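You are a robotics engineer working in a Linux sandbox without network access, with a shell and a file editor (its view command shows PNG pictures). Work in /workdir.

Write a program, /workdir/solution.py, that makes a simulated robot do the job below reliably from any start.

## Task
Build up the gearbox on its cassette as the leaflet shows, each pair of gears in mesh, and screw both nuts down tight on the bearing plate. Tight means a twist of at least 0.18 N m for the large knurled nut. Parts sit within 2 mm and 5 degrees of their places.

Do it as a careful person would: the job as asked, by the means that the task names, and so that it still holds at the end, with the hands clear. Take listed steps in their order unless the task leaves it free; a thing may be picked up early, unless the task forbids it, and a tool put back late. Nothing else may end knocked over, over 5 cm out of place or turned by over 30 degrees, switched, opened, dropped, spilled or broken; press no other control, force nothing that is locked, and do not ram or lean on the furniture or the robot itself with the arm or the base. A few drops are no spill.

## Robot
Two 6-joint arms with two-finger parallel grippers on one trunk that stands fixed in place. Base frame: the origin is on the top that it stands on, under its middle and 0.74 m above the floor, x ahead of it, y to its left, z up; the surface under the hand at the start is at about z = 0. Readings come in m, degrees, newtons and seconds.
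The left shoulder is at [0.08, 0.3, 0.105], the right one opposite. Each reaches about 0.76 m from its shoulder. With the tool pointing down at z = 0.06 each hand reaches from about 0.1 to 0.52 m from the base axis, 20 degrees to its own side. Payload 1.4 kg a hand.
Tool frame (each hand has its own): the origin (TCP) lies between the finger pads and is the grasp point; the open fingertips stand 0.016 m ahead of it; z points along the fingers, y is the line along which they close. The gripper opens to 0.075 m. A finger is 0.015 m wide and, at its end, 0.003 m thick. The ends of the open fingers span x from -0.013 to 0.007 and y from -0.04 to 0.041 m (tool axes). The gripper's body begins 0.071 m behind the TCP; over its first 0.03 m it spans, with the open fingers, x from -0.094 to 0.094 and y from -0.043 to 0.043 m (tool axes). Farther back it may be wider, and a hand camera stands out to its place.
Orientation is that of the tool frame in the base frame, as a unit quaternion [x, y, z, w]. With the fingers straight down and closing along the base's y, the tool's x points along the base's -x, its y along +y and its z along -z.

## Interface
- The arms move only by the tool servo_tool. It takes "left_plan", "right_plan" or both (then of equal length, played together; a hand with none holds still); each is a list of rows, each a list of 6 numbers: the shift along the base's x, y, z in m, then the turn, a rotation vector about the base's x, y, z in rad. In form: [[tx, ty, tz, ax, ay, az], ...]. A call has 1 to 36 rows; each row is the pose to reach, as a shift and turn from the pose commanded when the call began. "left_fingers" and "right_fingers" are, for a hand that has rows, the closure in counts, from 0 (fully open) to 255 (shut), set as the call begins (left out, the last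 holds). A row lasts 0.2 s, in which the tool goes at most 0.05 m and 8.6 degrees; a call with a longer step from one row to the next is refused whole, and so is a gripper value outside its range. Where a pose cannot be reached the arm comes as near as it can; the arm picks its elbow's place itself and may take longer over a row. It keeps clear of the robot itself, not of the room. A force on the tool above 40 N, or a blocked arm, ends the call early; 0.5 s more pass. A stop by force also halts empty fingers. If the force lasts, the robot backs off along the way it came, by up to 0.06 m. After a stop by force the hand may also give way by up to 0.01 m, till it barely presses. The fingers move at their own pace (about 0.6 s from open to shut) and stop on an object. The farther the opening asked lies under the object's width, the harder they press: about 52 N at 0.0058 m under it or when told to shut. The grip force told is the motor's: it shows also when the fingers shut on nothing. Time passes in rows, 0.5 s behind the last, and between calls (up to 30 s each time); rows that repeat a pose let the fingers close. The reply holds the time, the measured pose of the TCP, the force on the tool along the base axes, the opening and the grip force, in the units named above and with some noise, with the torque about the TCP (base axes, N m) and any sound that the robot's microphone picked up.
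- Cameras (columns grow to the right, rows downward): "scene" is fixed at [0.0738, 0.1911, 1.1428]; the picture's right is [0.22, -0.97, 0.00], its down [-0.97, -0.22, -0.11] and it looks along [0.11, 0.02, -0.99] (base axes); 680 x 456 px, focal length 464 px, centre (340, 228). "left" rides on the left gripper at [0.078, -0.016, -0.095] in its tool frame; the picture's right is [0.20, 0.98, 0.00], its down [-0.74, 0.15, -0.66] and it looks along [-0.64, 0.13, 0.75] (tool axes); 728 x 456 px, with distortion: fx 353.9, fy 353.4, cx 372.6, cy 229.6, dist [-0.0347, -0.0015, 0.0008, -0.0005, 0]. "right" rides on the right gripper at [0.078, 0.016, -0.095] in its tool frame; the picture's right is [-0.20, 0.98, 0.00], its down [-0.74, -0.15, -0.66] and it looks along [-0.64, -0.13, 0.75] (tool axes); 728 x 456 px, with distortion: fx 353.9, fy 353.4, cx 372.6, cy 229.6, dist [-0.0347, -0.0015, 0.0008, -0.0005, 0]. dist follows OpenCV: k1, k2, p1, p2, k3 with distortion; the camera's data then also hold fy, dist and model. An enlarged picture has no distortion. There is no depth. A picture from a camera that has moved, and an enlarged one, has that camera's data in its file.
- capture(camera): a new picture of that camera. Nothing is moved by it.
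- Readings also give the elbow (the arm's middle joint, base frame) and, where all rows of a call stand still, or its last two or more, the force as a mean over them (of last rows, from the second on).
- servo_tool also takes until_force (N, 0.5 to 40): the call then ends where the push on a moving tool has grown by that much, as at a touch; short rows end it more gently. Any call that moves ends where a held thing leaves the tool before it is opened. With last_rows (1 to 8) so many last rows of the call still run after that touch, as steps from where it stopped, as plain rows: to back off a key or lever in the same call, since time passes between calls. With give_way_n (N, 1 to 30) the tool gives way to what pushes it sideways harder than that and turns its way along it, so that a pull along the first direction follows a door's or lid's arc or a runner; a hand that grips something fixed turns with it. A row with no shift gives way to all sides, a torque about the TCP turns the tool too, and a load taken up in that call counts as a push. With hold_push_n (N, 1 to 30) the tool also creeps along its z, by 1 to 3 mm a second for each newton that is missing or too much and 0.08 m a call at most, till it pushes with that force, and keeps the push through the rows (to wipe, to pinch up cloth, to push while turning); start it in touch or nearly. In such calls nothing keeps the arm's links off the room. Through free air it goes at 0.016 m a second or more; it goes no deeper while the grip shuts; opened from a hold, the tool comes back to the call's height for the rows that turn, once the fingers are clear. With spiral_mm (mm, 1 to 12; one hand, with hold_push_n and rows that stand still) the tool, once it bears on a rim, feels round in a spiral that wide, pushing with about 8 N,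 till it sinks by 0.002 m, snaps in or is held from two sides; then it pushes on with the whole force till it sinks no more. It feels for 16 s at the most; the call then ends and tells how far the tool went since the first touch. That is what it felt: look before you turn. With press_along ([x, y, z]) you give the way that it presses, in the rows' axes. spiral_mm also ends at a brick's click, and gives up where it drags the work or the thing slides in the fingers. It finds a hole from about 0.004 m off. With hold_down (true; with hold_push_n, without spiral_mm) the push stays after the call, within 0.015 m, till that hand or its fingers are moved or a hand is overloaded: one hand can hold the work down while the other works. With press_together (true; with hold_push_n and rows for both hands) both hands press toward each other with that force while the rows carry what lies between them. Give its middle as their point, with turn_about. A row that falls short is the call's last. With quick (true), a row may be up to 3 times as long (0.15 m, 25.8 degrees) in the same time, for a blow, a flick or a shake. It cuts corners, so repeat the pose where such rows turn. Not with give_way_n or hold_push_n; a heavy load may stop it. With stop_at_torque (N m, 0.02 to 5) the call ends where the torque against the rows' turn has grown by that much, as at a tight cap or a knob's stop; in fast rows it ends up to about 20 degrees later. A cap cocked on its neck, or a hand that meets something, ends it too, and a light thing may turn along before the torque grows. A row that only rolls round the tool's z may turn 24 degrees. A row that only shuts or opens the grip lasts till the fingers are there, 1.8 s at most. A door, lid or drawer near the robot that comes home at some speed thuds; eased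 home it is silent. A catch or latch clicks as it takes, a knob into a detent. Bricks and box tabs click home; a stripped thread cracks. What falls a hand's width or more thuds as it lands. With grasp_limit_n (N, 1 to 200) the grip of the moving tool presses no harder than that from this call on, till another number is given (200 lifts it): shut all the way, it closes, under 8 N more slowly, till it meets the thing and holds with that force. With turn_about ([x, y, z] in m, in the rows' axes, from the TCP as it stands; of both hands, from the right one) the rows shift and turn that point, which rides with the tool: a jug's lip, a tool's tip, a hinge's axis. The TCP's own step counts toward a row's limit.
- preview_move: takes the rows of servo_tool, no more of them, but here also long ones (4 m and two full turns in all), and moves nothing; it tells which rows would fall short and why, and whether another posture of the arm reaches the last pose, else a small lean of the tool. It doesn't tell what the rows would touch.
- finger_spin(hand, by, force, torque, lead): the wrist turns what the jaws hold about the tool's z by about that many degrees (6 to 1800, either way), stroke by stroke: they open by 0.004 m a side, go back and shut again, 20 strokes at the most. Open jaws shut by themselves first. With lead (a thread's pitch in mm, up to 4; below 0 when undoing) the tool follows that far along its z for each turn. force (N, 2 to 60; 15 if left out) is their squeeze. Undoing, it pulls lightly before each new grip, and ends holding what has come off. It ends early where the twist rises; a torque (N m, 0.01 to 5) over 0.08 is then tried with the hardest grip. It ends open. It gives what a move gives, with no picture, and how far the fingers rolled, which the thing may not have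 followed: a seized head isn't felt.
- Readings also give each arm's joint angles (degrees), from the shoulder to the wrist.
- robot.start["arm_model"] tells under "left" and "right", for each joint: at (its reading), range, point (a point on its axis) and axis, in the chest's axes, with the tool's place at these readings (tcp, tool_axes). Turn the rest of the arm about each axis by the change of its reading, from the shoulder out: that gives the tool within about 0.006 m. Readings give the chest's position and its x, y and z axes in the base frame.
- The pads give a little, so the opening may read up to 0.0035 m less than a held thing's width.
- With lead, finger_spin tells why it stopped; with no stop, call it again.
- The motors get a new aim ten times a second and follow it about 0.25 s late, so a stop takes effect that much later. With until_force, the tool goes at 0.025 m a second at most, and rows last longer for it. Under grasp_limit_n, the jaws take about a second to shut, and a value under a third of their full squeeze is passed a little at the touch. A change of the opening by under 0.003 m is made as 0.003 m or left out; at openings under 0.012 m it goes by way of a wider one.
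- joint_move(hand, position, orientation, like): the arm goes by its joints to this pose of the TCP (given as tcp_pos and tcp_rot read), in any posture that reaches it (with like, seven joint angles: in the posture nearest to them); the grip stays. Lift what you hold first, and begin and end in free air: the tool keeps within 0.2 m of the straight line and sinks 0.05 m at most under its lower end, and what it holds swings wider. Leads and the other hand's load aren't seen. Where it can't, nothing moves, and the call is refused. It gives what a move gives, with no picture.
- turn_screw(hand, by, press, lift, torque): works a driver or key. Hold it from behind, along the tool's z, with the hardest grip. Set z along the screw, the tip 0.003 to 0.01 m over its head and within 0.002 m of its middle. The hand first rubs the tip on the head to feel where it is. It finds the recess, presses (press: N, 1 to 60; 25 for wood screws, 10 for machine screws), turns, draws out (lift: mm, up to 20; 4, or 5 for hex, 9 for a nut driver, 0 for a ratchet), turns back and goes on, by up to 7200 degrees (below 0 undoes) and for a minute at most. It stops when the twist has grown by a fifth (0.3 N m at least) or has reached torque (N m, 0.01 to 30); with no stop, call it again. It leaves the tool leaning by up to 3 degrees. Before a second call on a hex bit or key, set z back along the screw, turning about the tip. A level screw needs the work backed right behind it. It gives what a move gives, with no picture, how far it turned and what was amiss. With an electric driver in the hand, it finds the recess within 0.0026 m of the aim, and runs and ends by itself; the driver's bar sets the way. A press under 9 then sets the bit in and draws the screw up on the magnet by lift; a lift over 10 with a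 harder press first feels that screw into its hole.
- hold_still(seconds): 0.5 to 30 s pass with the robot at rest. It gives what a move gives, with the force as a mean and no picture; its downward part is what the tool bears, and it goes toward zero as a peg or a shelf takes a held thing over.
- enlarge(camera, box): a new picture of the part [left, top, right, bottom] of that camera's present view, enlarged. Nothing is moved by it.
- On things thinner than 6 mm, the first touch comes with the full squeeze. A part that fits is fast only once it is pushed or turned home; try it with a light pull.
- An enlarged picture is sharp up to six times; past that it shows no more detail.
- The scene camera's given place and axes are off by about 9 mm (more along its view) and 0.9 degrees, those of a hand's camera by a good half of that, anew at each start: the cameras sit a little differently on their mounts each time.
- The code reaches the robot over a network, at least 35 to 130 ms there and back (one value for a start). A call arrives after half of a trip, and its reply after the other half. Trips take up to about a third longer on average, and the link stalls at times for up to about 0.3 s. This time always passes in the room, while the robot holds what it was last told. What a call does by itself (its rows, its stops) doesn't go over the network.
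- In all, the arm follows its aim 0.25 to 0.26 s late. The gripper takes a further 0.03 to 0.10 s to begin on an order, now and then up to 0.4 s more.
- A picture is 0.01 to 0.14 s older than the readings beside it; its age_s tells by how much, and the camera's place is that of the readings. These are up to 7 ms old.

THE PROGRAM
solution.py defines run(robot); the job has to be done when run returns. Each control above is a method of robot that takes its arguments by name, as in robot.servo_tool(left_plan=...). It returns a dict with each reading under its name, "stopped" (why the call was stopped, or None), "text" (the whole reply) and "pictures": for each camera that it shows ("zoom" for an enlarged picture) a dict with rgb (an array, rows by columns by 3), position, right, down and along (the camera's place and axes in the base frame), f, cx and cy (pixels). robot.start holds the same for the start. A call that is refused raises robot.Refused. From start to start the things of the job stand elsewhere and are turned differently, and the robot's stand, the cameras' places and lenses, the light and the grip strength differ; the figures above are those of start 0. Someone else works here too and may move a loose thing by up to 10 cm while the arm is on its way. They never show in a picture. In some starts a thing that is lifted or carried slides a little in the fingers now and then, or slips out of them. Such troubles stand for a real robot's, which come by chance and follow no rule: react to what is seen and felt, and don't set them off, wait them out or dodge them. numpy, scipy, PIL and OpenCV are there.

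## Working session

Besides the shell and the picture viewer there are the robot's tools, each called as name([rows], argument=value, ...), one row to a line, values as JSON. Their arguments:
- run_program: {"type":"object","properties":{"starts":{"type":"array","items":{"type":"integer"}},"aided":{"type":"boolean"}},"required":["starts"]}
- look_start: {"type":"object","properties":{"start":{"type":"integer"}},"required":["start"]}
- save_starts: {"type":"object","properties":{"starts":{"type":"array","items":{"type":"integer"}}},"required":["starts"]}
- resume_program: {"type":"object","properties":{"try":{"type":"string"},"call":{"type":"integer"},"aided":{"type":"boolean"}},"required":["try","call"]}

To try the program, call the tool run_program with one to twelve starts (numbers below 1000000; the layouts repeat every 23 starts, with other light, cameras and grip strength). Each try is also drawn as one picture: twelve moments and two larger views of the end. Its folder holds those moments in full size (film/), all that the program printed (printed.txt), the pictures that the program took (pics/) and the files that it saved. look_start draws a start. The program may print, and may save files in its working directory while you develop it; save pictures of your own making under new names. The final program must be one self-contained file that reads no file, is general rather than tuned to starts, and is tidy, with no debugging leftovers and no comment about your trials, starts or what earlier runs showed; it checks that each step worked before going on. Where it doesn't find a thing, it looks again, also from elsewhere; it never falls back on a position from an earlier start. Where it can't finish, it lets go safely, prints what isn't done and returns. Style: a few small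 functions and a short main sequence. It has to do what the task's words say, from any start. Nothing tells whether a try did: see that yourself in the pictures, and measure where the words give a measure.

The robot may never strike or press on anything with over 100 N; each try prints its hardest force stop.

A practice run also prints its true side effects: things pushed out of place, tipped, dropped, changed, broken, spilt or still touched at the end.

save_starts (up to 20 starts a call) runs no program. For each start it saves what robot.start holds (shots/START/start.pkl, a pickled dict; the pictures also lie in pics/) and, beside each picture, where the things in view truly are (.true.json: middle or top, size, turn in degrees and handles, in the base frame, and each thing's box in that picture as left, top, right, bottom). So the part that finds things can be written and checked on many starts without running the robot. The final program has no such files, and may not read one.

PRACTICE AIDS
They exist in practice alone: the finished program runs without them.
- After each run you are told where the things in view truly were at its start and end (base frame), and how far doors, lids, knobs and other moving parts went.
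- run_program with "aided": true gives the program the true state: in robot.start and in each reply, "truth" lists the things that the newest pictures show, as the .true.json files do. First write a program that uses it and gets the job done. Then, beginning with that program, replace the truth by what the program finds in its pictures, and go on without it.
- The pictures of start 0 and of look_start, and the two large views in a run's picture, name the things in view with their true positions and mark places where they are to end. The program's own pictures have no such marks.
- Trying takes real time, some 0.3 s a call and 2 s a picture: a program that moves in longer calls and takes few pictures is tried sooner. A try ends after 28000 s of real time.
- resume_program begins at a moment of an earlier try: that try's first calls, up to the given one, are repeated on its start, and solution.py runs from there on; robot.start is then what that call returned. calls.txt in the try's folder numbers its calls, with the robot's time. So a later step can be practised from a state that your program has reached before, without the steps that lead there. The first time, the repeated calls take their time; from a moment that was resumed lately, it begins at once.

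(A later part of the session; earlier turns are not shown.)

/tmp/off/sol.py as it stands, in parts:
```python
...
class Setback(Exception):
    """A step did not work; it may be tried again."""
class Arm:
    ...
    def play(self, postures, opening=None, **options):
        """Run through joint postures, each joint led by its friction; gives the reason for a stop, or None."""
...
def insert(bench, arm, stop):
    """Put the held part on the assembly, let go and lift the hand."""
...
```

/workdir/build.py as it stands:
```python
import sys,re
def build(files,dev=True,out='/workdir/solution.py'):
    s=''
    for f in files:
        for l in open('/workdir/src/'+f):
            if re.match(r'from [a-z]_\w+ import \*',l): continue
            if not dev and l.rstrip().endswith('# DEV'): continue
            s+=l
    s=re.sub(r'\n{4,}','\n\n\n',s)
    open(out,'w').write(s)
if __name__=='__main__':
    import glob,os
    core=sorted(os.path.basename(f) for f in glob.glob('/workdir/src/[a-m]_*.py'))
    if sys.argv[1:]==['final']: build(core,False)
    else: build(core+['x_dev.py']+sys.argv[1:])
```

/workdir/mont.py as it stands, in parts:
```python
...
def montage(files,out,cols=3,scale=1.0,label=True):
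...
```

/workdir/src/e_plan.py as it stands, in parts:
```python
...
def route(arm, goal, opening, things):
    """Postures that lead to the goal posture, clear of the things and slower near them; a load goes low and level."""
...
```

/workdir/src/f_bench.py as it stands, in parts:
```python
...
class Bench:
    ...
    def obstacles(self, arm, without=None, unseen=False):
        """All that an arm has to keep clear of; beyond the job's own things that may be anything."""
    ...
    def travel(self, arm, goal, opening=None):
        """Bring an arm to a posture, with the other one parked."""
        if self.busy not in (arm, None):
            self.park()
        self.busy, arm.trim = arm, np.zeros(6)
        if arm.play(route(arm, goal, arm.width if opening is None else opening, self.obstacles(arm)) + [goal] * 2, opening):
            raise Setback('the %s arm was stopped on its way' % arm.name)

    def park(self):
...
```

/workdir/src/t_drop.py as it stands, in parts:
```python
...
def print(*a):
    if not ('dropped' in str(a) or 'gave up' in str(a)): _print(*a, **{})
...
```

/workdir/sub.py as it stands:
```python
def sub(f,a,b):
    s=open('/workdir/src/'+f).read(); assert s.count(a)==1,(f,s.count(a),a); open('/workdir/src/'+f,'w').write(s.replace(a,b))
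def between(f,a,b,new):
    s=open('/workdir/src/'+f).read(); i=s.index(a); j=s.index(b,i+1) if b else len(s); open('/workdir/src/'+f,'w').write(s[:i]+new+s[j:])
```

run_program(starts=[115,116,117,118,119,120,121,122,123,124,125,126])

```text
start 115: the program ran to its end; ended at 1193 s after 735 calls; force stops 0; side effects: none; picture: runs/047_start115/film.png
truly, at the start (base frame, m): ball bearing middle [0.159, 0.415, 0.005], turned -167.0 degrees; ball bearing middle [0.274, 0.02, 0.005], turned 62.0 degrees; input shaft middle [0.365, 0.303, 0.054], turned -17.0 degrees; output shaft middle [0.446, 0.334, 0.059], turned -115.0 degrees; white banded output gear middle [0.44, 0.036, 0.01], turned -121.0 degrees; yellow banded output gear middle [0.18, -0.101, 0.01], turned 68.0 degrees; yellow banded input gear middle [0.461, 0.164, 0.01], turned -123.0 degrees; red banded output gear middle [0.383, -0.112, 0.01], turned 109.0 degrees; red banded input gear middle [0.443, 0.515, 0.01], turned -26.0 degrees; blue banded output gear middle [0.175, 0.208, 0.01], turned -126.0 degrees; blue banded input gear middle [0.263, 0.317, 0.01], turned 33.0 degrees; bearing plate middle [0.552, -0.146, 0.006], turned -97.0 degrees; large knurled nut middle [0.371, 0.439, 0.008], turned -44.0 degrees; large knurled nut middle [0.329, -0.041, 0.008], turned 131.0 degrees; shaft block middle [0.457, 0.359, 0.012], turned -115.0 degrees; gearbox leaflet middle [0.623, 0.217, 0.133], turned -93.0 degrees
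truly, at the end (base frame, m): input shaft middle [0.312, 0.181, 0.063], turned -29.0 degrees; output shaft middle [0.312, 0.135, 0.063], turned -160.0 degrees; white banded output gear middle [0.312, 0.134, 0.04], turned -148.0 degrees; yellow banded output gear middle [0.312, 0.135, 0.059], turned 108.0 degrees; yellow banded input gear middle [0.312, 0.181, 0.059], turned -175.0 degrees; red banded output gear middle [0.312, 0.135, 0.078], turned 121.0 degrees; red banded input gear middle [0.312, 0.181, 0.078], turned -119.0 degrees; blue banded output gear middle [0.312, 0.134, 0.097], turned -162.0 degrees; blue banded input gear middle [0.312, 0.181, 0.097], turned -3.0 degrees; bearing plate middle [0.312, 0.154, 0.113], turned -90.0 degrees; large knurled nut middle [0.312, 0.224, 0.126], turned -145.0 degrees; large knurled nut middle [0.312, 0.084, 0.126], turned 69.0 degrees
nut: the wrist feels a twist of 0.39 N m
nut: the wrist feels a twist of 0.40 N m
All parts are in their places, and both nuts are tight.

start 116: the program ran to its end; ended at 1082 s after 745 calls; force stops 0; side effects: none; picture: runs/047_start116/film.png
truly, at the start (base frame, m): ball bearing middle [0.206, 0.491, 0.005], turned 54.0 degrees; ball bearing middle [0.448, 0.165, 0.005], turned 146.0 degrees; input shaft middle [0.187, 0.169, 0.054], turned 173.0 degrees; output shaft middle [0.47, 0.235, 0.059], turned -64.0 degrees; white banded output gear middle [0.388, -0.021, 0.01], turned 2.0 degrees; yellow banded output gear middle [0.167, -0.05, 0.01], turned -19.0 degrees; yellow banded input gear middle [0.464, 0.419, 0.01], turned 86.0 degrees; red banded output gear middle [0.274, -0.05, 0.01], turned 77.0 degrees; blue banded output gear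 middle [0.473, 0.093, 0.01], turned 132.0 degrees; blue banded input gear middle [0.314, 0.371, 0.01], turned -155.0 degrees; bearing plate middle [0.473, -0.041, 0.006], turned -93.0 degrees; large knurled nut middle [0.246, 0.183, 0.008], turned 148.0 degrees; large knurled nut middle [0.376, 0.244, 0.008], turned -26.0 degrees; shaft block middle [0.458, 0.259, 0.012], turned -64.0 degrees; gearbox leaflet middle [0.629, 0.215, 0.133], turned -92.0 degrees; blue relay middle [0.294, 0.608, 0.022], turned -90.0 degrees
truly, at the end (base frame, m): ball bearing middle [0.312, 0.181, 0.023], turned 163.0 degrees; output shaft middle [0.312, 0.135, 0.063], turned -87.0 degrees; white banded output gear middle [0.312, 0.135, 0.04], turned -31.0 degrees; yellow banded output gear middle [0.312, 0.135, 0.059], turned 57.0 degrees; yellow banded input gear middle [0.312, 0.181, 0.059], turned -4.0 degrees; red banded output gear middle [0.312, 0.135, 0.078], turned 100.0 degrees; blue banded output gear middle [0.312, 0.135, 0.097], turned 117.0 degrees; blue banded input gear middle [0.312, 0.181, 0.097], turned 162.0 degrees; bearing plate middle [0.312, 0.154, 0.113], turned -90.0 degrees; large knurled nut middle [0.312, 0.224, 0.126], turned -124.0 degrees; large knurled nut middle [0.312, 0.084, 0.126], turned -134.0 degrees
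nut: the wrist feels a twist of 0.40 N m
nut: the wrist feels a twist of 0.33 N m
All parts are in their places, and both nuts are tight.

start 117: the program ran to its end; ended at 1187 s after 675 calls; force stops 0; side effects: none; picture: runs/047_start117/film.png
truly, at the start (base frame, m): ball bearing middle [0.385, 0.36, 0.005], turned -29.0 degrees; ball bearing middle [0.162, 0.304, 0.005], turned 119.0 degrees; input shaft middle [0.16, 0.173, 0.054], turned 27.0 degrees; output shaft middle [0.466, 0.355, 0.059], turned -104.0 degrees; white banded output gear middle [0.408, 0.05, 0.01], turned 97.0 degrees; yellow banded output gear middle [0.135, -0.028, 0.01], turned 159.0 degrees; yellow banded input gear middle [0.374, 0.504, 0.01], turned -33.0 degrees; red banded output gear middle [0.289, -0.037, 0.01], turned 92.0 degrees; blue banded output gear middle [0.243, -0.149, 0.01], turned 78.0 degrees; blue banded input gear middle [0.412, 0.165, 0.01], turned -131.0 degrees; bearing plate middle [0.482, -0.135, 0.006], turned -83.0 degrees; large knurled nut middle [0.232, 0.237, 0.008], turned 131.0 degrees; large knurled nut middle [0.312, 0.349, 0.008], turned -25.0 degrees; shaft block middle [0.473, 0.381, 0.012], turned -104.0 degrees; gearbox leaflet middle [0.635, 0.056, 0.133], turned -89.0 degrees; blue relay middle [0.294, 0.608, 0.022], turned -90.0 degrees
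truly, at the end (base frame, m): ball bearing middle [0.312, 0.135, 0.023], turned -52.0 degrees; ball bearing middle [0.312, 0.181, 0.023], turned -57.0 degrees; input shaft middle [0.312, 0.181, 0.063], turned 41.0 degrees; output shaft middle [0.312, 0.135, 0.063], turned -148.0 degrees; white banded output gear middle [0.312, 0.135, 0.04], turned 21.0 degrees; yellow banded output gear middle [0.312, 0.135, 0.059], turned -153.0 degrees; yellow banded input gear middle [0.312, 0.181, 0.059], turned -153.0 degrees; red banded output gear middle [0.312, 0.135, 0.078], turned 116.0 degrees; red banded input gear middle [0.312, 0.181, 0.078], turned -78.0 degrees; blue banded output gear middle [0.312, 0.135, 0.097], turned 108.0 degrees; blue banded input gear middle [0.312, 0.181, 0.097], turned -99.0 degrees; bearing plate middle [0.312, 0.154, 0.113], turned -90.0 degrees; large knurled nut middle [0.312, 0.224, 0.126], turned 144.0 degrees; large knurled nut middle [0.312, 0.084, 0.126], turned -147.0 degrees
nut: the wrist feels a twist of 0.48 N m
nut: the wrist feels a twist of 0.04 N m
nut: the wrist feels a twist of 0.03 N m
nut: the wrist feels a twist of 0.54 N m
All parts are in their places, and both nuts are tight.

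start 118: the program ran to its end; ended at 1235 s after 718 calls; force stops 0; side effects: none; picture: runs/047_start118/film.png
truly, at the start (base frame, m): ball bearing middle [0.185, 0.378, 0.005], turned 142.0 degrees; ball bearing middle [0.472, 0.438, 0.005], turned -14.0 degrees; input shaft middle [0.272, 0.169, 0.062], turned -64.0 degrees; output shaft middle [0.366, 0.311, 0.059], turned -115.0 degrees; white banded output gear middle [0.343, -0.032, 0.01], turned -120.0 degrees; yellow banded output gear middle [0.169, -0.057, 0.01], turned -53.0 degrees; yellow banded input gear middle [0.416, 0.093, 0.01], turned -124.0 degrees; red banded output gear middle [0.393, -0.211, 0.01], turned -113.0 degrees; blue banded output gear middle [0.15, 0.152, 0.01], turned -149.0 degrees; blue banded input gear middle [0.334, 0.499, 0.01], turned -97.0 degrees; bearing plate middle [0.54, -0.148, 0.006], turned -172.0 degrees; large knurled nut middle [0.397, 0.484, 0.008], turned -161.0 degrees; large knurled nut middle [0.457, 0.021, 0.008], turned 143.0 degrees; shaft block middle [0.378, 0.336, 0.012], turned -115.0 degrees; gearbox leaflet middle [0.614, 0.232, 0.133], turned -90.0 degrees; blue relay middle [0.294, 0.608, 0.022], turned -90.0 degrees
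truly, at the end (base frame, m): ball bearing middle [0.312, 0.181, 0.023], turned 32.0 degrees; output shaft middle [0.312, 0.135, 0.063], turned -153.0 degrees; white banded output gear middle [0.312, 0.135, 0.04], turned -142.0 degrees; yellow banded output gear middle [0.312, 0.135, 0.059], turned 23.0 degrees; yellow banded input gear middle [0.312, 0.181, 0.059], turned -134.0 degrees; red banded output gear middle [0.312, 0.135, 0.078], turned -57.0 degrees; blue banded output gear middle [0.312, 0.135, 0.097], turned -153.0 degrees; blue banded input gear middle [0.312, 0.181, 0.097], turned -145.0 degrees; bearing plate middle [0.312, 0.154, 0.113], turned -90.0 degrees; large knurled nut middle [0.312, 0.224, 0.126], turned 95.0 degrees; large knurled nut middle [0.312, 0.084, 0.126], turned 82.0 degrees
nut: the wrist feels a twist of 0.35 N m
nut: the part is not where it was; trying again
nut: the wrist feels a twist of 0.39 N m
All parts are in their places, and both nuts are tight.

start 119: the program ran to its end; ended at 1370 s after 937 calls; force stops 0; side effects: none; picture: runs/047_start119/film.png
truly, at the start (base frame, m): ball bearing middle [0.358, 0.217, 0.005], turned -7.0 degrees; ball bearing middle [0.414, 0.233, 0.005], turned -93.0 degrees; input shaft middle [0.233, 0.351, 0.012], turned -91.0 degrees; output shaft middle [0.337, 0.28, 0.059], turned -90.0 degrees; white banded output gear middle [0.414, -0.022, 0.01], turned -77.0 degrees; yellow banded output gear middle [0.125, -0.181, 0.01], turned 135.0 degrees; yellow banded input gear middle [0.109, 0.176, 0.01], turned 94.0 degrees; red banded output gear middle [0.34, -0.222, 0.01], turned 9.0 degrees; red banded input gear middle [0.223, 0.457, 0.01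], turned 66.0 degrees; blue banded output gear middle [0.395, -0.129, 0.01], turned 140.0 degrees; blue banded input gear middle [0.12, 0.021, 0.01], turned -51.0 degrees; bearing plate middle [0.227, -0.23, 0.006], turned -95.0 degrees; large knurled nut middle [0.445, 0.141, 0.008], turned 56.0 degrees; large knurled nut middle [0.416, 0.31, 0.008], turned -167.0 degrees; shaft block middle [0.337, 0.307, 0.012], turned -90.0 degrees; gearbox leaflet middle [0.581, 0.108, 0.133], turned -90.0 degrees
truly, at the end (base frame, m): ball bearing middle [0.262, 0.085, 0.023], turned 27.0 degrees; ball bearing middle [0.262, 0.131, 0.023], turned -128.0 degrees; input shaft middle [0.262, 0.131, 0.063], turned 100.0 degrees; output shaft middle [0.262, 0.085, 0.063], turned -134.0 degrees; white banded output gear middle [0.262, 0.084, 0.04], turned -111.0 degrees; yellow banded output gear middle [0.262, 0.085, 0.059], turned -171.0 degrees; yellow banded input gear middle [0.262, 0.131, 0.059], turned 89.0 degrees; red banded output gear middle [0.262, 0.085, 0.078], turned 54.0 degrees; red banded input gear middle [0.262, 0.131, 0.078], turned -74.0 degrees; blue banded output gear middle [0.262, 0.084, 0.097], turned 149.0 degrees; blue banded input gear middle [0.262, 0.131, 0.097], turned -18.0 degrees; bearing plate middle [0.262, 0.104, 0.113], turned -90.0 degrees; large knurled nut middle [0.262, 0.034, 0.126], turned -95.0 degrees; large knurled nut middle [0.262, 0.174, 0.126], turned 114.0 degrees
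red input gear: the left arm was stopped on its way; trying again
nut: the left arm was stopped on its way; trying again
nut: the wrist feels a twist of 0.45 N m
nut: the left arm was stopped on its way; trying again
nut: the left arm was stopped on its way; trying again
nut: the wrist feels a twist of 0.05 N m
nut: the wrist feels a twist of 0.48 N m
All parts are in their places, and both nuts are tight.

start 120: the program ran to its end; ended at 1338 s after 1063 calls; force stops 0; side effects: none; picture: runs/047_start120/film.png
truly, at the start (base frame, m): ball bearing middle [0.202, -0.034, 0.005], turned 170.0 degrees; ball bearing middle [0.422, 0.361, 0.005], turned -72.0 degrees; output shaft middle [0.413, 0.149, 0.059], turned -72.0 degrees; white banded output gear middle [0.131, 0.087, 0.01], turned -113.0 degrees; yellow banded output gear middle [0.302, -0.087, 0.01], turned -105.0 degrees; yellow banded input gear middle [0.438, 0.46, 0.01], turned 110.0 degrees; red banded output gear middle [0.399, -0.199, 0.01], turned 15.0 degrees; red banded input gear middle [0.363, 0.277, 0.01], turned -77.0 degrees; blue banded output gear middle [0.198, -0.207, 0.01], turned -169.0 degrees; blue banded input gear middle [0.259, 0.317, 0.01], turned -72.0 degrees; bearing plate middle [0.453, -0.058, 0.006], turned 95.0 degrees; large knurled nut middle [0.428, 0.074, 0.008], turned -43.0 degrees; shaft block middle [0.405, 0.175, 0.012], turned -72.0 degrees; gearbox leaflet middle [0.602, 0.199, 0.133], turned -89.0 degrees; blue relay middle [0.294, 0.558, 0.022], turned -90.0 degrees; ignition module middle [0.377, 0.598, 0.031], turned -90.0 degrees
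truly, at the end (base frame, m): ball bearing middle [0.312, 0.131, 0.023], turned -169.0 degrees; ball bearing middle [0.312, 0.085, 0.023], turned -49.0 degrees; input shaft middle [0.312, 0.131, 0.063], turned -25.0 degrees; output shaft middle [0.312, 0.085, 0.063], turned -88.0 degrees; white banded output gear middle [0.312, 0.085, 0.04], turned -116.0 degrees; yellow banded output gear middle [0.312, 0.085, 0.059], turned -114.0 degrees; yellow banded input gear middle [0.312, 0.131, 0.059], turned -26.0 degrees; red banded output gear middle [0.312, 0.085, 0.078], turned 56.0 degrees; red banded input gear middle [0.312, 0.131, 0.078], turned -143.0 degrees; blue banded output gear middle [0.312, 0.085, 0.097], turned -137.0 degrees; blue banded input gear middle [0.312, 0.131, 0.097], turned -115.0 degrees; bearing plate middle [0.312, 0.104, 0.113], turned -90.0 degrees; large knurled nut middle [0.312, 0.174, 0.126], turned 165.0 degrees; large knurled nut middle [0.312, 0.034, 0.126], turned -104.0 degrees
yellow input gear: the part is not in the fingers; trying again
plate: the part is not in the fingers; trying again
plate: the part is not where it was; trying again
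plate: the left arm was stopped on its way; trying again
nut: the wrist feels a twist of 0.07 N m
nut: the wrist feels a twist of 0.53 N m
nut: the wrist feels a twist of 0.56 N m
All parts are in their places, and both nuts are tight.

start 121: the program ran to its end; ended at 1263 s after 701 calls; force stops 0; side effects: none; picture: runs/047_start121/film.png
truly, at the start (base frame, m): ball bearing middle [0.161, 0.115, 0.005], turned 173.0 degrees; ball bearing middle [0.225, 0.117, 0.005], turned 55.0 degrees; input shaft middle [0.416, 0.185, 0.054], turned 23.0 degrees; output shaft middle [0.445, 0.35, 0.059], turned -115.0 degrees; white banded output gear middle [0.399, -0.04, 0.01], turned 26.0 degrees; yellow banded output gear middle [0.215, -0.076, 0.01], turned -88.0 degrees; yellow banded input gear middle [0.209, 0.392, 0.01], turned -112.0 degrees; red banded output gear middle [0.137, -0.02, 0.01], turned -9.0 degrees; red banded input gear middle [0.131, 0.187, 0.01], turned 60.0 degrees; blue banded output gear middle [0.347, -0.145, 0.01], turned 127.0 degrees; blue banded input gear middle [0.283, 0.312, 0.01], turned -115.0 degrees; bearing plate middle [0.479, 0.208, 0.006], turned 89.0 degrees; large knurled nut middle [0.364, 0.316, 0.008], turned 74.0 degrees; large knurled nut middle [0.382, 0.459, 0.008], turned -177.0 degrees; shaft block middle [0.456, 0.375, 0.012], turned -115.0 degrees; gearbox leaflet middle [0.628, 0.124, 0.133], turned -89.0 degrees
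truly, at the end (base frame, m): input shaft middle [0.312, 0.181, 0.063], turned 20.0 degrees; output shaft middle [0.312, 0.135, 0.063], turned -146.0 degrees; white banded output gear middle [0.312, 0.135, 0.04], turned -3.0 degrees; yellow banded output gear middle [0.312, 0.135, 0.059], turned -27.0 degrees; red banded output gear middle [0.312, 0.135, 0.078], turned 39.0 degrees; blue banded output gear middle [0.312, 0.135, 0.097], turned 147.0 degrees; blue banded input gear middle [0.312, 0.181, 0.097], turned -151.0 degrees; bearing plate middle [0.312, 0.154, 0.113], turned -90.0 degrees; large knurled nut middle [0.312, 0.084, 0.126], turned -36.0 degrees; large knurled nut middle [0.312, 0.224, 0.126], turned 73.0 degrees
nut: the wrist feels a twist of 0.42 N m
nut: the wrist feels a twist of 0.34 N m
All parts are in their places, and both nuts are tight.

start 122: the program ran to its end; ended at 1105 s after 799 calls; force stops 0; side effects: none; picture: runs/047_start122/film.png
truly, at the start (base frame, m): ball bearing middle [0.213, 0.077, 0.005], turned -178.0 degrees; ball bearing middle [0.187, 0.273, 0.005], turned -10.0 degrees; input shaft middle [0.269, 0.276, 0.054], turned -60.0 degrees; output shaft middle [0.419, 0.247, 0.059], turned -123.0 degrees; white banded output gear middle [0.193, 0.166, 0.01], turned 27.0 degrees; yellow banded output gear middle [0.335, -0.134, 0.01], turned -174.0 degrees; yellow banded input gear middle [0.406, 0.164, 0.01], turned 168.0 degrees; red banded output gear middle [0.421, -0.025, 0.01], turned -127.0 degrees; red banded input gear middle [0.456, 0.461, 0.01], turned 146.0 degrees; blue banded output gear middle [0.321, -0.266, 0.01], turned 167.0 degrees; blue banded input gear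 middle [0.254, 0.491, 0.01], turned 2.0 degrees; bearing plate middle [0.214, -0.015, 0.006], turned 171.0 degrees; large knurled nut middle [0.436, 0.091, 0.008], turned -129.0 degrees; large knurled nut middle [0.469, -0.136, 0.008], turned 156.0 degrees; shaft block middle [0.434, 0.27, 0.012], turned -123.0 degrees; gearbox leaflet middle [0.631, 0.108, 0.133], turned -90.0 degrees
truly, at the end (base frame, m): ball bearing middle [0.312, 0.131, 0.023], turned -101.0 degrees; input shaft middle [0.312, 0.131, 0.063], turned -80.0 degrees; output shaft middle [0.312, 0.085, 0.063], turned -160.0 degrees; white banded output gear middle [0.312, 0.085, 0.04], turned -29.0 degrees; yellow banded output gear middle [0.312, 0.085, 0.059], turned 178.0 degrees; yellow banded input gear middle [0.312, 0.131, 0.059], turned 131.0 degrees; red banded output gear middle [0.312, 0.084, 0.078], turned -132.0 degrees; red banded input gear middle [0.312, 0.131, 0.078], turned 64.0 degrees; blue banded output gear middle [0.312, 0.084, 0.097], turned -169.0 degrees; blue banded input gear middle [0.312, 0.131, 0.097], turned -54.0 degrees; bearing plate middle [0.312, 0.104, 0.113], turned -90.0 degrees; large knurled nut middle [0.312, 0.174, 0.126], turned -152.0 degrees; large knurled nut middle [0.312, 0.034, 0.126], turned 77.0 degrees
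red output gear: the part is not where it was; trying again
nut: the wrist feels a twist of 0.38 N m
nut: the wrist feels a twist of 0.41 N m
All parts are in their places, and both nuts are tight.

start 123: the program ran to its end; ended at 1142 s after 687 calls; force stops 0; side effects: none; picture: runs/047_start123/film.png
truly, at the start (base frame, m): ball bearing middle [0.195, 0.2, 0.005], turned 139.0 degrees; ball bearing middle [0.384, 0.527, 0.005], turned 33.0 degrees; input shaft middle [0.332, 0.409, 0.054], turned 55.0 degrees; output shaft middle [0.466, 0.304, 0.059], turned -102.0 degrees; white banded output gear middle [0.245, -0.082, 0.01], turned 10.0 degrees; yellow banded output gear middle [0.431, 0.104, 0.01], turned 175.0 degrees; yellow banded input gear middle [0.356, 0.321, 0.01], turned 16.0 degrees; red banded output gear middle [0.34, -0.168, 0.01], turned -128.0 degrees; red banded input gear middle [0.3, 0.468, 0.01], turned 180.0 degrees; blue banded output gear middle [0.261, 0.326, 0.01], turned 45.0 degrees; blue banded input gear middle [0.502, 0.438, 0.01], turned -5.0 degrees; bearing plate middle [0.385, -0.031, 0.006], turned -156.0 degrees; large knurled nut middle [0.495, 0.223, 0.008], turned 107.0 degrees; large knurled nut middle [0.448, 0.18, 0.008], turned -165.0 degrees; black relay middle [0.234, 0.608, 0.022], turned -90.0 degrees; black relay middle [0.234, 0.668, 0.022], turned -90.0 degrees
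truly, at the end (base frame, m): ball bearing middle [0.312, 0.181, 0.023], turned 96.0 degrees; input shaft middle [0.312, 0.181, 0.063], turned 2.0 degrees; output shaft middle [0.312, 0.135, 0.063], turned -135.0 degrees; white banded output gear middle [0.312, 0.135, 0.04], turned 4.0 degrees; yellow banded output gear middle [0.312, 0.135, 0.059], turned -131.0 degrees; yellow banded input gear middle [0.312, 0.181, 0.059], turned -62.0 degrees; red banded output gear middle [0.312, 0.135, 0.078], turned -83.0 degrees; red banded input gear middle [0.312, 0.181, 0.078], turned 109.0 degrees; blue banded output gear middle [0.312, 0.135, 0.097], turned 9.0 degrees; blue banded input gear middle [0.312, 0.181, 0.097], turned -53.0 degrees; bearing plate middle [0.312, 0.154, 0.113], turned -90.0 degrees; large knurled nut middle [0.312, 0.084, 0.126], turned 13.0 degrees; large knurled nut middle [0.312, 0.224, 0.126], turned 149.0 degrees
bearing: the part is not where it was; trying again
nut: the wrist feels a twist of 0.46 N m
nut: the wrist feels a twist of 0.44 N m
All parts are in their places, and both nuts are tight.

start 124: the program ran to its end; ended at 1226 s after 791 calls; force stops 0; side effects: none; picture: runs/047_start124/film.png
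truly, at the start (base frame, m): ball bearing middle [0.423, 0.238, 0.005], turned -162.0 degrees; ball bearing middle [0.159, 0.091, 0.005], turned 40.0 degrees; input shaft middle [0.496, 0.363, 0.054], turned 89.0 degrees; output shaft middle [0.485, 0.242, 0.059], turned -92.0 degrees; white banded output gear middle [0.344, -0.008, 0.01], turned 141.0 degrees; yellow banded output gear middle [0.162, -0.04, 0.01], turned -128.0 degrees; yellow banded input gear middle [0.141, 0.422, 0.01], turned -130.0 degrees; red banded output gear middle [0.344, -0.11, 0.01], turned -3.0 degrees; red banded input gear middle [0.303, 0.381, 0.01], turned -177.0 degrees; blue banded output gear middle [0.483, -0.175, 0.01], turned 145.0 degrees; blue banded input gear middle [0.382, 0.465, 0.01], turned -93.0 degrees; bearing plate middle [0.469, -0.006, 0.006], turned -90.0 degrees; large knurled nut middle [0.138, 0.166, 0.008], turned -65.0 degrees; shaft block middle [0.486, 0.269, 0.012], turned -92.0 degrees; gearbox leaflet middle [0.629, 0.148, 0.133], turned -88.0 degrees; blue relay middle [0.294, 0.608, 0.022], turned -90.0 degrees
truly, at the end (base frame, m): ball bearing middle [0.312, 0.181, 0.023], turned -96.0 degrees; input shaft middle [0.312, 0.181, 0.063], turned 55.0 degrees; output shaft middle [0.312, 0.135, 0.063], turned -116.0 degrees; white banded output gear middle [0.312, 0.135, 0.04], turned 115.0 degrees; yellow banded output gear middle [0.312, 0.135, 0.059], turned -91.0 degrees; yellow banded input gear middle [0.312, 0.181, 0.059], turned 61.0 degrees; red banded output gear middle [0.312, 0.135, 0.078], turned 22.0 degrees; red banded input gear middle [0.312, 0.181, 0.078], turned 120.0 degrees; blue banded output gear middle [0.312,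 0.135, 0.097], turned 176.0 degrees; blue banded input gear middle [0.312, 0.181, 0.097], turned -146.0 degrees; bearing plate middle [0.312, 0.154, 0.113], turned -90.0 degrees; large knurled nut middle [0.312, 0.224, 0.126], turned -135.0 degrees; large knurled nut middle [0.312, 0.084, 0.126], turned -133.0 degrees
nut: the wrist feels a twist of 0.44 N m
nut: the wrist feels a twist of 0.46 N m
All parts are in their places, and both nuts are tight.

start 125: the program ran to its end; ended at 1152 s after 680 calls; force stops 0; side effects: none; picture: runs/047_start125/film.png
truly, at the start (base frame, m): ball bearing middle [0.237, 0.318, 0.005], turned -14.0 degrees; ball bearing middle [0.428, 0.493, 0.005], turned 95.0 degrees; input shaft middle [0.416, 0.259, 0.054], turned 50.0 degrees; output shaft middle [0.437, 0.325, 0.059], turned -93.0 degrees; white banded output gear middle [0.17, 0.201, 0.01], turned 124.0 degrees; yellow banded output gear middle [0.316, -0.046, 0.01], turned -6.0 degrees; yellow banded input gear middle [0.394, 0.135, 0.01], turned 174.0 degrees; red banded output gear middle [0.381, -0.193, 0.01], turned -8.0 degrees; red banded input gear middle [0.207, 0.419, 0.01], turned -29.0 degrees; blue banded output gear middle [0.103, 0.088, 0.01], turned -50.0 degrees; blue banded input gear middle [0.312, 0.453, 0.01], turned 25.0 degrees; bearing plate middle [0.47, 0.0, 0.006], turned -76.0 degrees; large knurled nut middle [0.362, 0.334, 0.008], turned -41.0 degrees; large knurled nut middle [0.474, 0.128, 0.008], turned -15.0 degrees; black relay middle [0.234, 0.668, 0.022], turned -90.0 degrees; black relay middle [0.234, 0.608, 0.022], turned -90.0 degrees
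truly, at the end (base frame, m): ball bearing middle [0.312, 0.181, 0.023], turned -57.0 degrees; input shaft middle [0.312, 0.181, 0.063], turned 24.0 degrees; output shaft middle [0.312, 0.135, 0.063], turned -132.0 degrees; white banded output gear middle [0.312, 0.135, 0.04], turned 50.0 degrees; yellow banded output gear middle [0.312, 0.135, 0.059], turned -17.0 degrees; yellow banded input gear middle [0.312, 0.181, 0.059], turned 166.0 degrees; red banded output gear middle [0.312, 0.135, 0.078], turned 29.0 degrees; red banded input gear middle [0.312, 0.181, 0.078], turned -112.0 degrees; blue banded output gear middle [0.312, 0.135, 0.097], turned -7.0 degrees; blue banded input gear middle [0.312, 0.181, 0.097], turned -24.0 degrees; bearing plate middle [0.312, 0.154, 0.113], turned -90.0 degrees; large knurled nut middle [0.312, 0.084, 0.126], turned -153.0 degrees; large knurled nut middle [0.312, 0.224, 0.126], turned -95.0 degrees
output shaft: the part is not where it was; trying again
red output gear: the part is not where it was; trying again
nut: the wrist feels a twist of 0.43 N m
nut: the wrist feels a twist of 0.07 N m
nut: the wrist feels a twist of 0.53 N m
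All parts are in their places, and both nuts are tight.

start 126: the program ran to its end; ended at 1249 s after 701 calls; force stops 0; side effects: none; picture: runs/047_start126/film.png
truly, at the start (base frame, m): ball bearing middle [0.364, 0.436, 0.005], turned -158.0 degrees; input shaft middle [0.479, 0.423, 0.054], turned -99.0 degrees; output shaft middle [0.386, 0.296, 0.059], turned -102.0 degrees; white banded output gear middle [0.31, -0.002, 0.01], turned 86.0 degrees; yellow banded input gear middle [0.164, 0.253, 0.01], turned -31.0 degrees; red banded output gear middle [0.428, 0.142, 0.01], turned -84.0 degrees; red banded input gear middle [0.436, 0.552, 0.01], turned -53.0 degrees; blue banded output gear middle [0.181, 0.158, 0.01], turned 10.0 degrees; blue banded input gear middle [0.18, 0.339, 0.01], turned 117.0 degrees; bearing plate middle [0.415, -0.053, 0.006], turned -111.0 degrees; large knurled nut middle [0.118, 0.454, 0.008], turned -91.0 degrees; large knurled nut middle [0.411, 0.225, 0.008], turned -109.0 degrees; shaft block middle [0.391, 0.323, 0.012], turned -102.0 degrees; gearbox leaflet middle [0.601, 0.178, 0.133], turned -89.0 degrees; blue relay middle [0.294, 0.608, 0.022], turned -90.0 degrees; ignition module middle [0.377, 0.648, 0.031], turned -90.0 degrees
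truly, at the end (base frame, m): ball bearing middle [0.312, 0.181, 0.023], turned 127.0 degrees; input shaft middle [0.312, 0.181, 0.063], turned -137.0 degrees; output shaft middle [0.312, 0.135, 0.063], turned -139.0 degrees; white banded output gear middle [0.312, 0.135, 0.04], turned 59.0 degrees; yellow banded output gear middle [0.312, 0.135, 0.059], turned -108.0 degrees; yellow banded input gear middle [0.312, 0.181, 0.059], turned -165.0 degrees; red banded output gear middle [0.312, 0.135, 0.078], turned -72.0 degrees; red banded input gear middle [0.312, 0.181, 0.078], turned -145.0 degrees; blue banded output gear middle [0.312, 0.135, 0.097], turned 11.0 degrees; blue banded input gear middle [0.313, 0.181, 0.097], turned -103.0 degrees; bearing plate middle [0.312, 0.154, 0.113], turned -90.0 degrees; large knurled nut middle [0.312, 0.224, 0.126], turned 91.0 degrees; large knurled nut middle [0.312, 0.084, 0.126], turned -164.0 degrees
nut: the wrist feels a twist of 0.07 N m
nut: the wrist feels a twist of 0.50 N m
nut: the wrist feels a twist of 0.49 N m
All parts are in their places, and both nuts are tight.
```

```bash
cd /workdir; ls runs/047_start119 | head; head -3 runs/047_start119/calls.txt | cut -c1-300; grep -n -i "stop" runs/047_start119/calls.txt | cut -c1-260 | head -20; grep -n "joint_move" runs/047_start119/calls.txt | cut -c1-100 | tr '\n' ';' | cut -c1-3000
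```

```text
calls.txt
film
film.png
pics
printed.txt
solution.py
1 0.1 s enlarge
2 5.5 s servo_tool
3 5.6 s enlarge
104:104 202.8 s joint_move;128:128 233.5 s joint_move;279:279 289.4 s joint_move;320:320 341.7 s joint_move;347:347 378.9 s joint_move;380:380 423.5 s joint_move;420:420 471.8 s joint_move;472:472 516.2 s joint_move;501:501 557.9 s joint_move;527:527 583.5 s joint_move;558:558 635.5 s joint_move;585:585 674.8 s joint_move;615:615 710.0 s joint_move;646:646 749.8 s joint_move;666:666 774.0 s joint_move;693:693 818.0 s joint_move;696:696 825.5 s joint_move;756:756 1004.3 s joint_move;767:767 1015.7 s joint_move;787:787 1040.5 s joint_move;804:804 1068.1 s joint_move;832:832 1111.8 s joint_move;835:835 1119.2 s joint_move;899:899 1312.7 s joint_move;910:910 1324.0 s joint_move;919:919 1346.4 s joint_move;930:930 1357.6 s joint_move;
```

View /workdir/runs/047_start119/film.png

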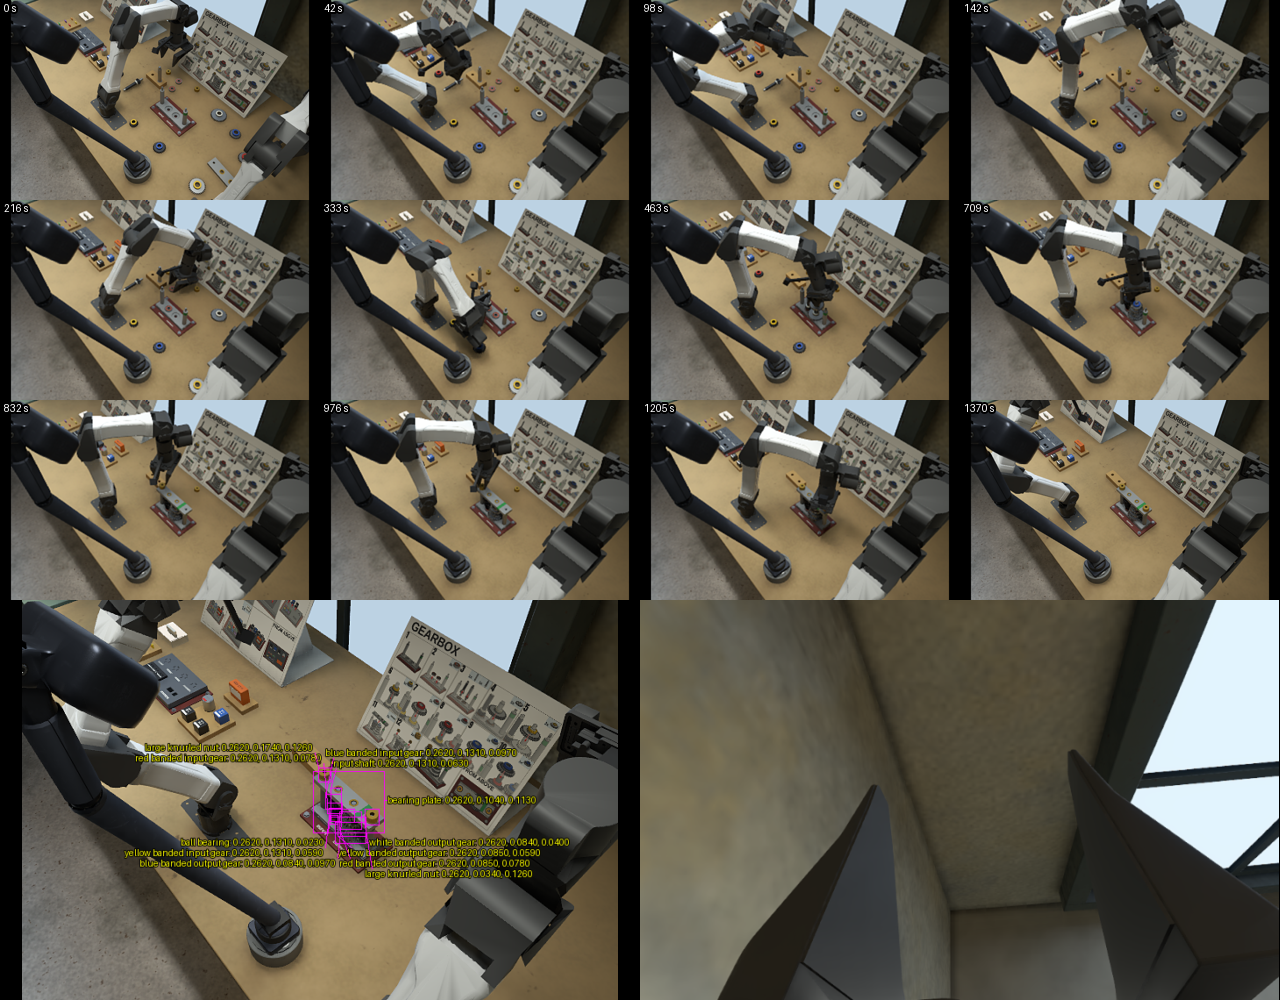

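```bash
cd /workdir && for a in 518,540 658,680 780,815; do sed -n ${a}p runs/047_start119/calls.txt | awk '{printf "%s:%s %s; ", $1,$2,substr($4,1,5)}'; echo; echo; done
python3 - <<'E'
import glob,mont
fs=[]
for lo,hi in ((524,534),(663,673),(784,794),(801,811)):
    g=[f for n in range(lo,hi) for f in glob.glob('runs/047_start119/pics/%d_zoom.png'%n)][:4]
    fs+=g+g[-1:]*(4-len(g))
mont.montage(fs,'view/n1.png',4,.5)
E
```

```text
518:572.1 previ; 519:572.9 servo; 520:574.8 servo; 521:576.0 servo; 522:577.1 servo; 523:578.8 servo; 524:580.1 servo; 525:580.2 enlar; 526:582.6 servo; 527:583.5 joint; 528:584.6 servo; 529:591.2 servo; 530:591.3 enlar; 531:591.5 enlar; 532:592.3 enlar; 533:594.3 previ; 534:601.4 servo; 535:603.2 servo; 536:603.4 enlar; 537:603.6 enlar; 538:603.8 enlar; 539:604.0 enlar; 540:604.3 enlar; 

658:764.6 servo; 659:765.7 servo; 660:766.7 servo; 661:767.8 servo; 662:769.4 servo; 663:770.7 servo; 664:770.8 enlar; 665:773.2 servo; 666:774.0 joint; 667:775.1 servo; 668:781.4 servo; 669:781.5 enlar; 670:781.7 enlar; 671:782.5 enlar; 672:782.9 enlar; 673:790.4 servo; 674:790.6 enlar; 675:790.8 enlar; 676:791.7 servo; 677:793.5 servo; 678:794.6 servo; 679:795.6 servo; 680:797.3 servo; 

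780:1032.2 servo; 781:1033.2 servo; 782:1034.3 servo; 783:1035.9 servo; 784:1037.2 servo; 785:1037.3 enlar; 786:1039.7 servo; 787:1040.5 joint; 788:1041.6 servo; 789:1048.1 servo; 790:1048.2 enlar; 791:1048.3 enlar; 792:1055.9 servo; 793:1056.1 enlar; 794:1056.3 enlar; 795:1056.5 enlar; 796:1058.1 servo; 797:1060.0 servo; 798:1061.2 servo; 799:1062.2 servo; 800:1063.9 servo; 801:1065.1 servo; 802:1065.3 enlar; 803:1067.2 servo; 804:1068.1 joint; 805:1069.1 servo; 806:1076.3 servo; 807:1076.4 enlar; 808:1076.5 enlar; 809:1076.9 enlar; 810:1078.7 enlar; 811:1079.1 enlar; 812:1084.7 servo; 813:1084.8 enlar; 814:1085.1 enlar; 815:1085.2 enlar; 
```

View /workdir/view/n1.png

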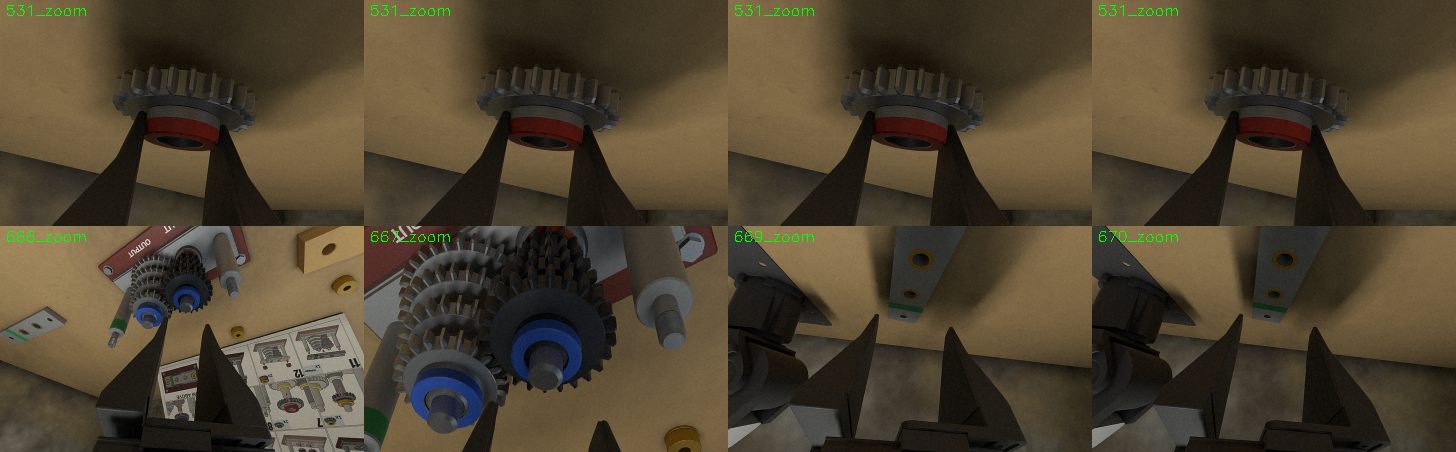

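```bash
cd /workdir && cat > dev/around.py <<'E'
import sys,glob; sys.path.insert(0,'/workdir'); import mont
run=sys.argv[1]; calls=[l.split() for l in open('/workdir/runs/%s/calls.txt'%run)]
ens=[int(c[0]) for c in calls if c[3]=='enlarge']
files=sorted(glob.glob('/workdir/runs/%s/pics/*_zoom.png'%run),key=lambda f:int(f.split('/')[-1].split('_')[0]))
print(len(ens),len(files)); fs=[]
for a in map(int,sys.argv[2:]):
    i=next(i for i,n in enumerate(ens) if n>a); fs+=files[i-1:i+4]
mont.montage(fs,'/workdir/view/n1.png',5,.42)
E
python3 dev/around.py 047_start119 527 666 787 804
```

```text
230 230
```

View /workdir/view/n1.png

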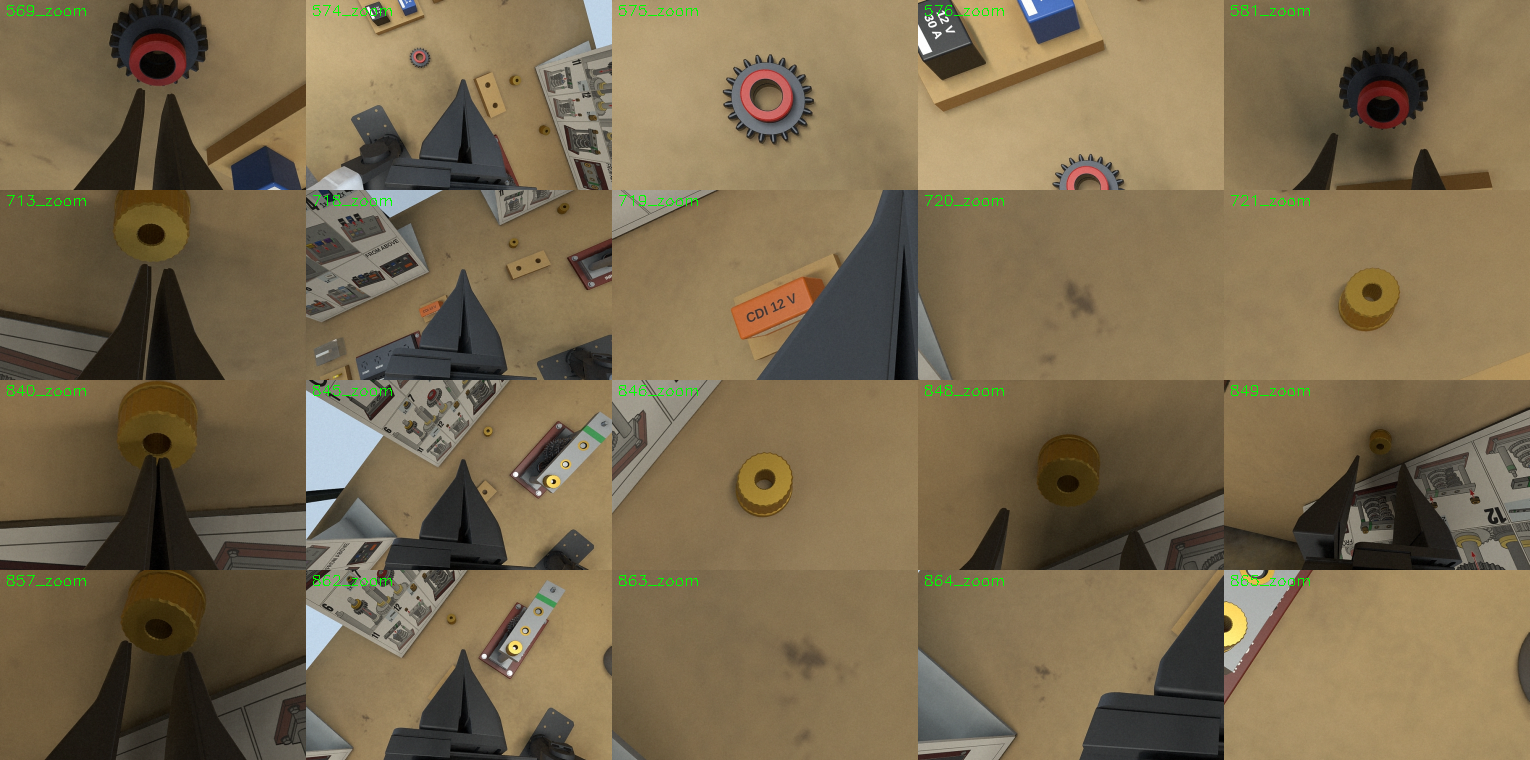

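```bash
cd /workdir && python3 - <<'E'
from sub import *
sub('f_bench.py',"""        if arm.play(route(arm, goal, arm.width if opening is None else opening, self.obstacles(arm)) + [goal] * 2, opening):
            raise Setback('the %s arm was stopped on its way' % arm.name)
""","""        way = route(arm, goal, arm.width if opening is None else opening, self.obstacles(arm))
        stopped = arm.play(way + [goal] * 2, opening)
        if stopped:
            raise Setback('the %s arm was stopped on its way (%s)' % (arm.name, stopped))
""")
E
python3 build.py final && python3 dev/lint.py
```

```text
unused local line_up {'score'}
unused top set()
unused attrs set() {'__init__'}
lines 1514 longest 124 longest fn [(23, 'fit'), (25, 'play'), (29, 'choose'), (38, 'route')]
[]
```

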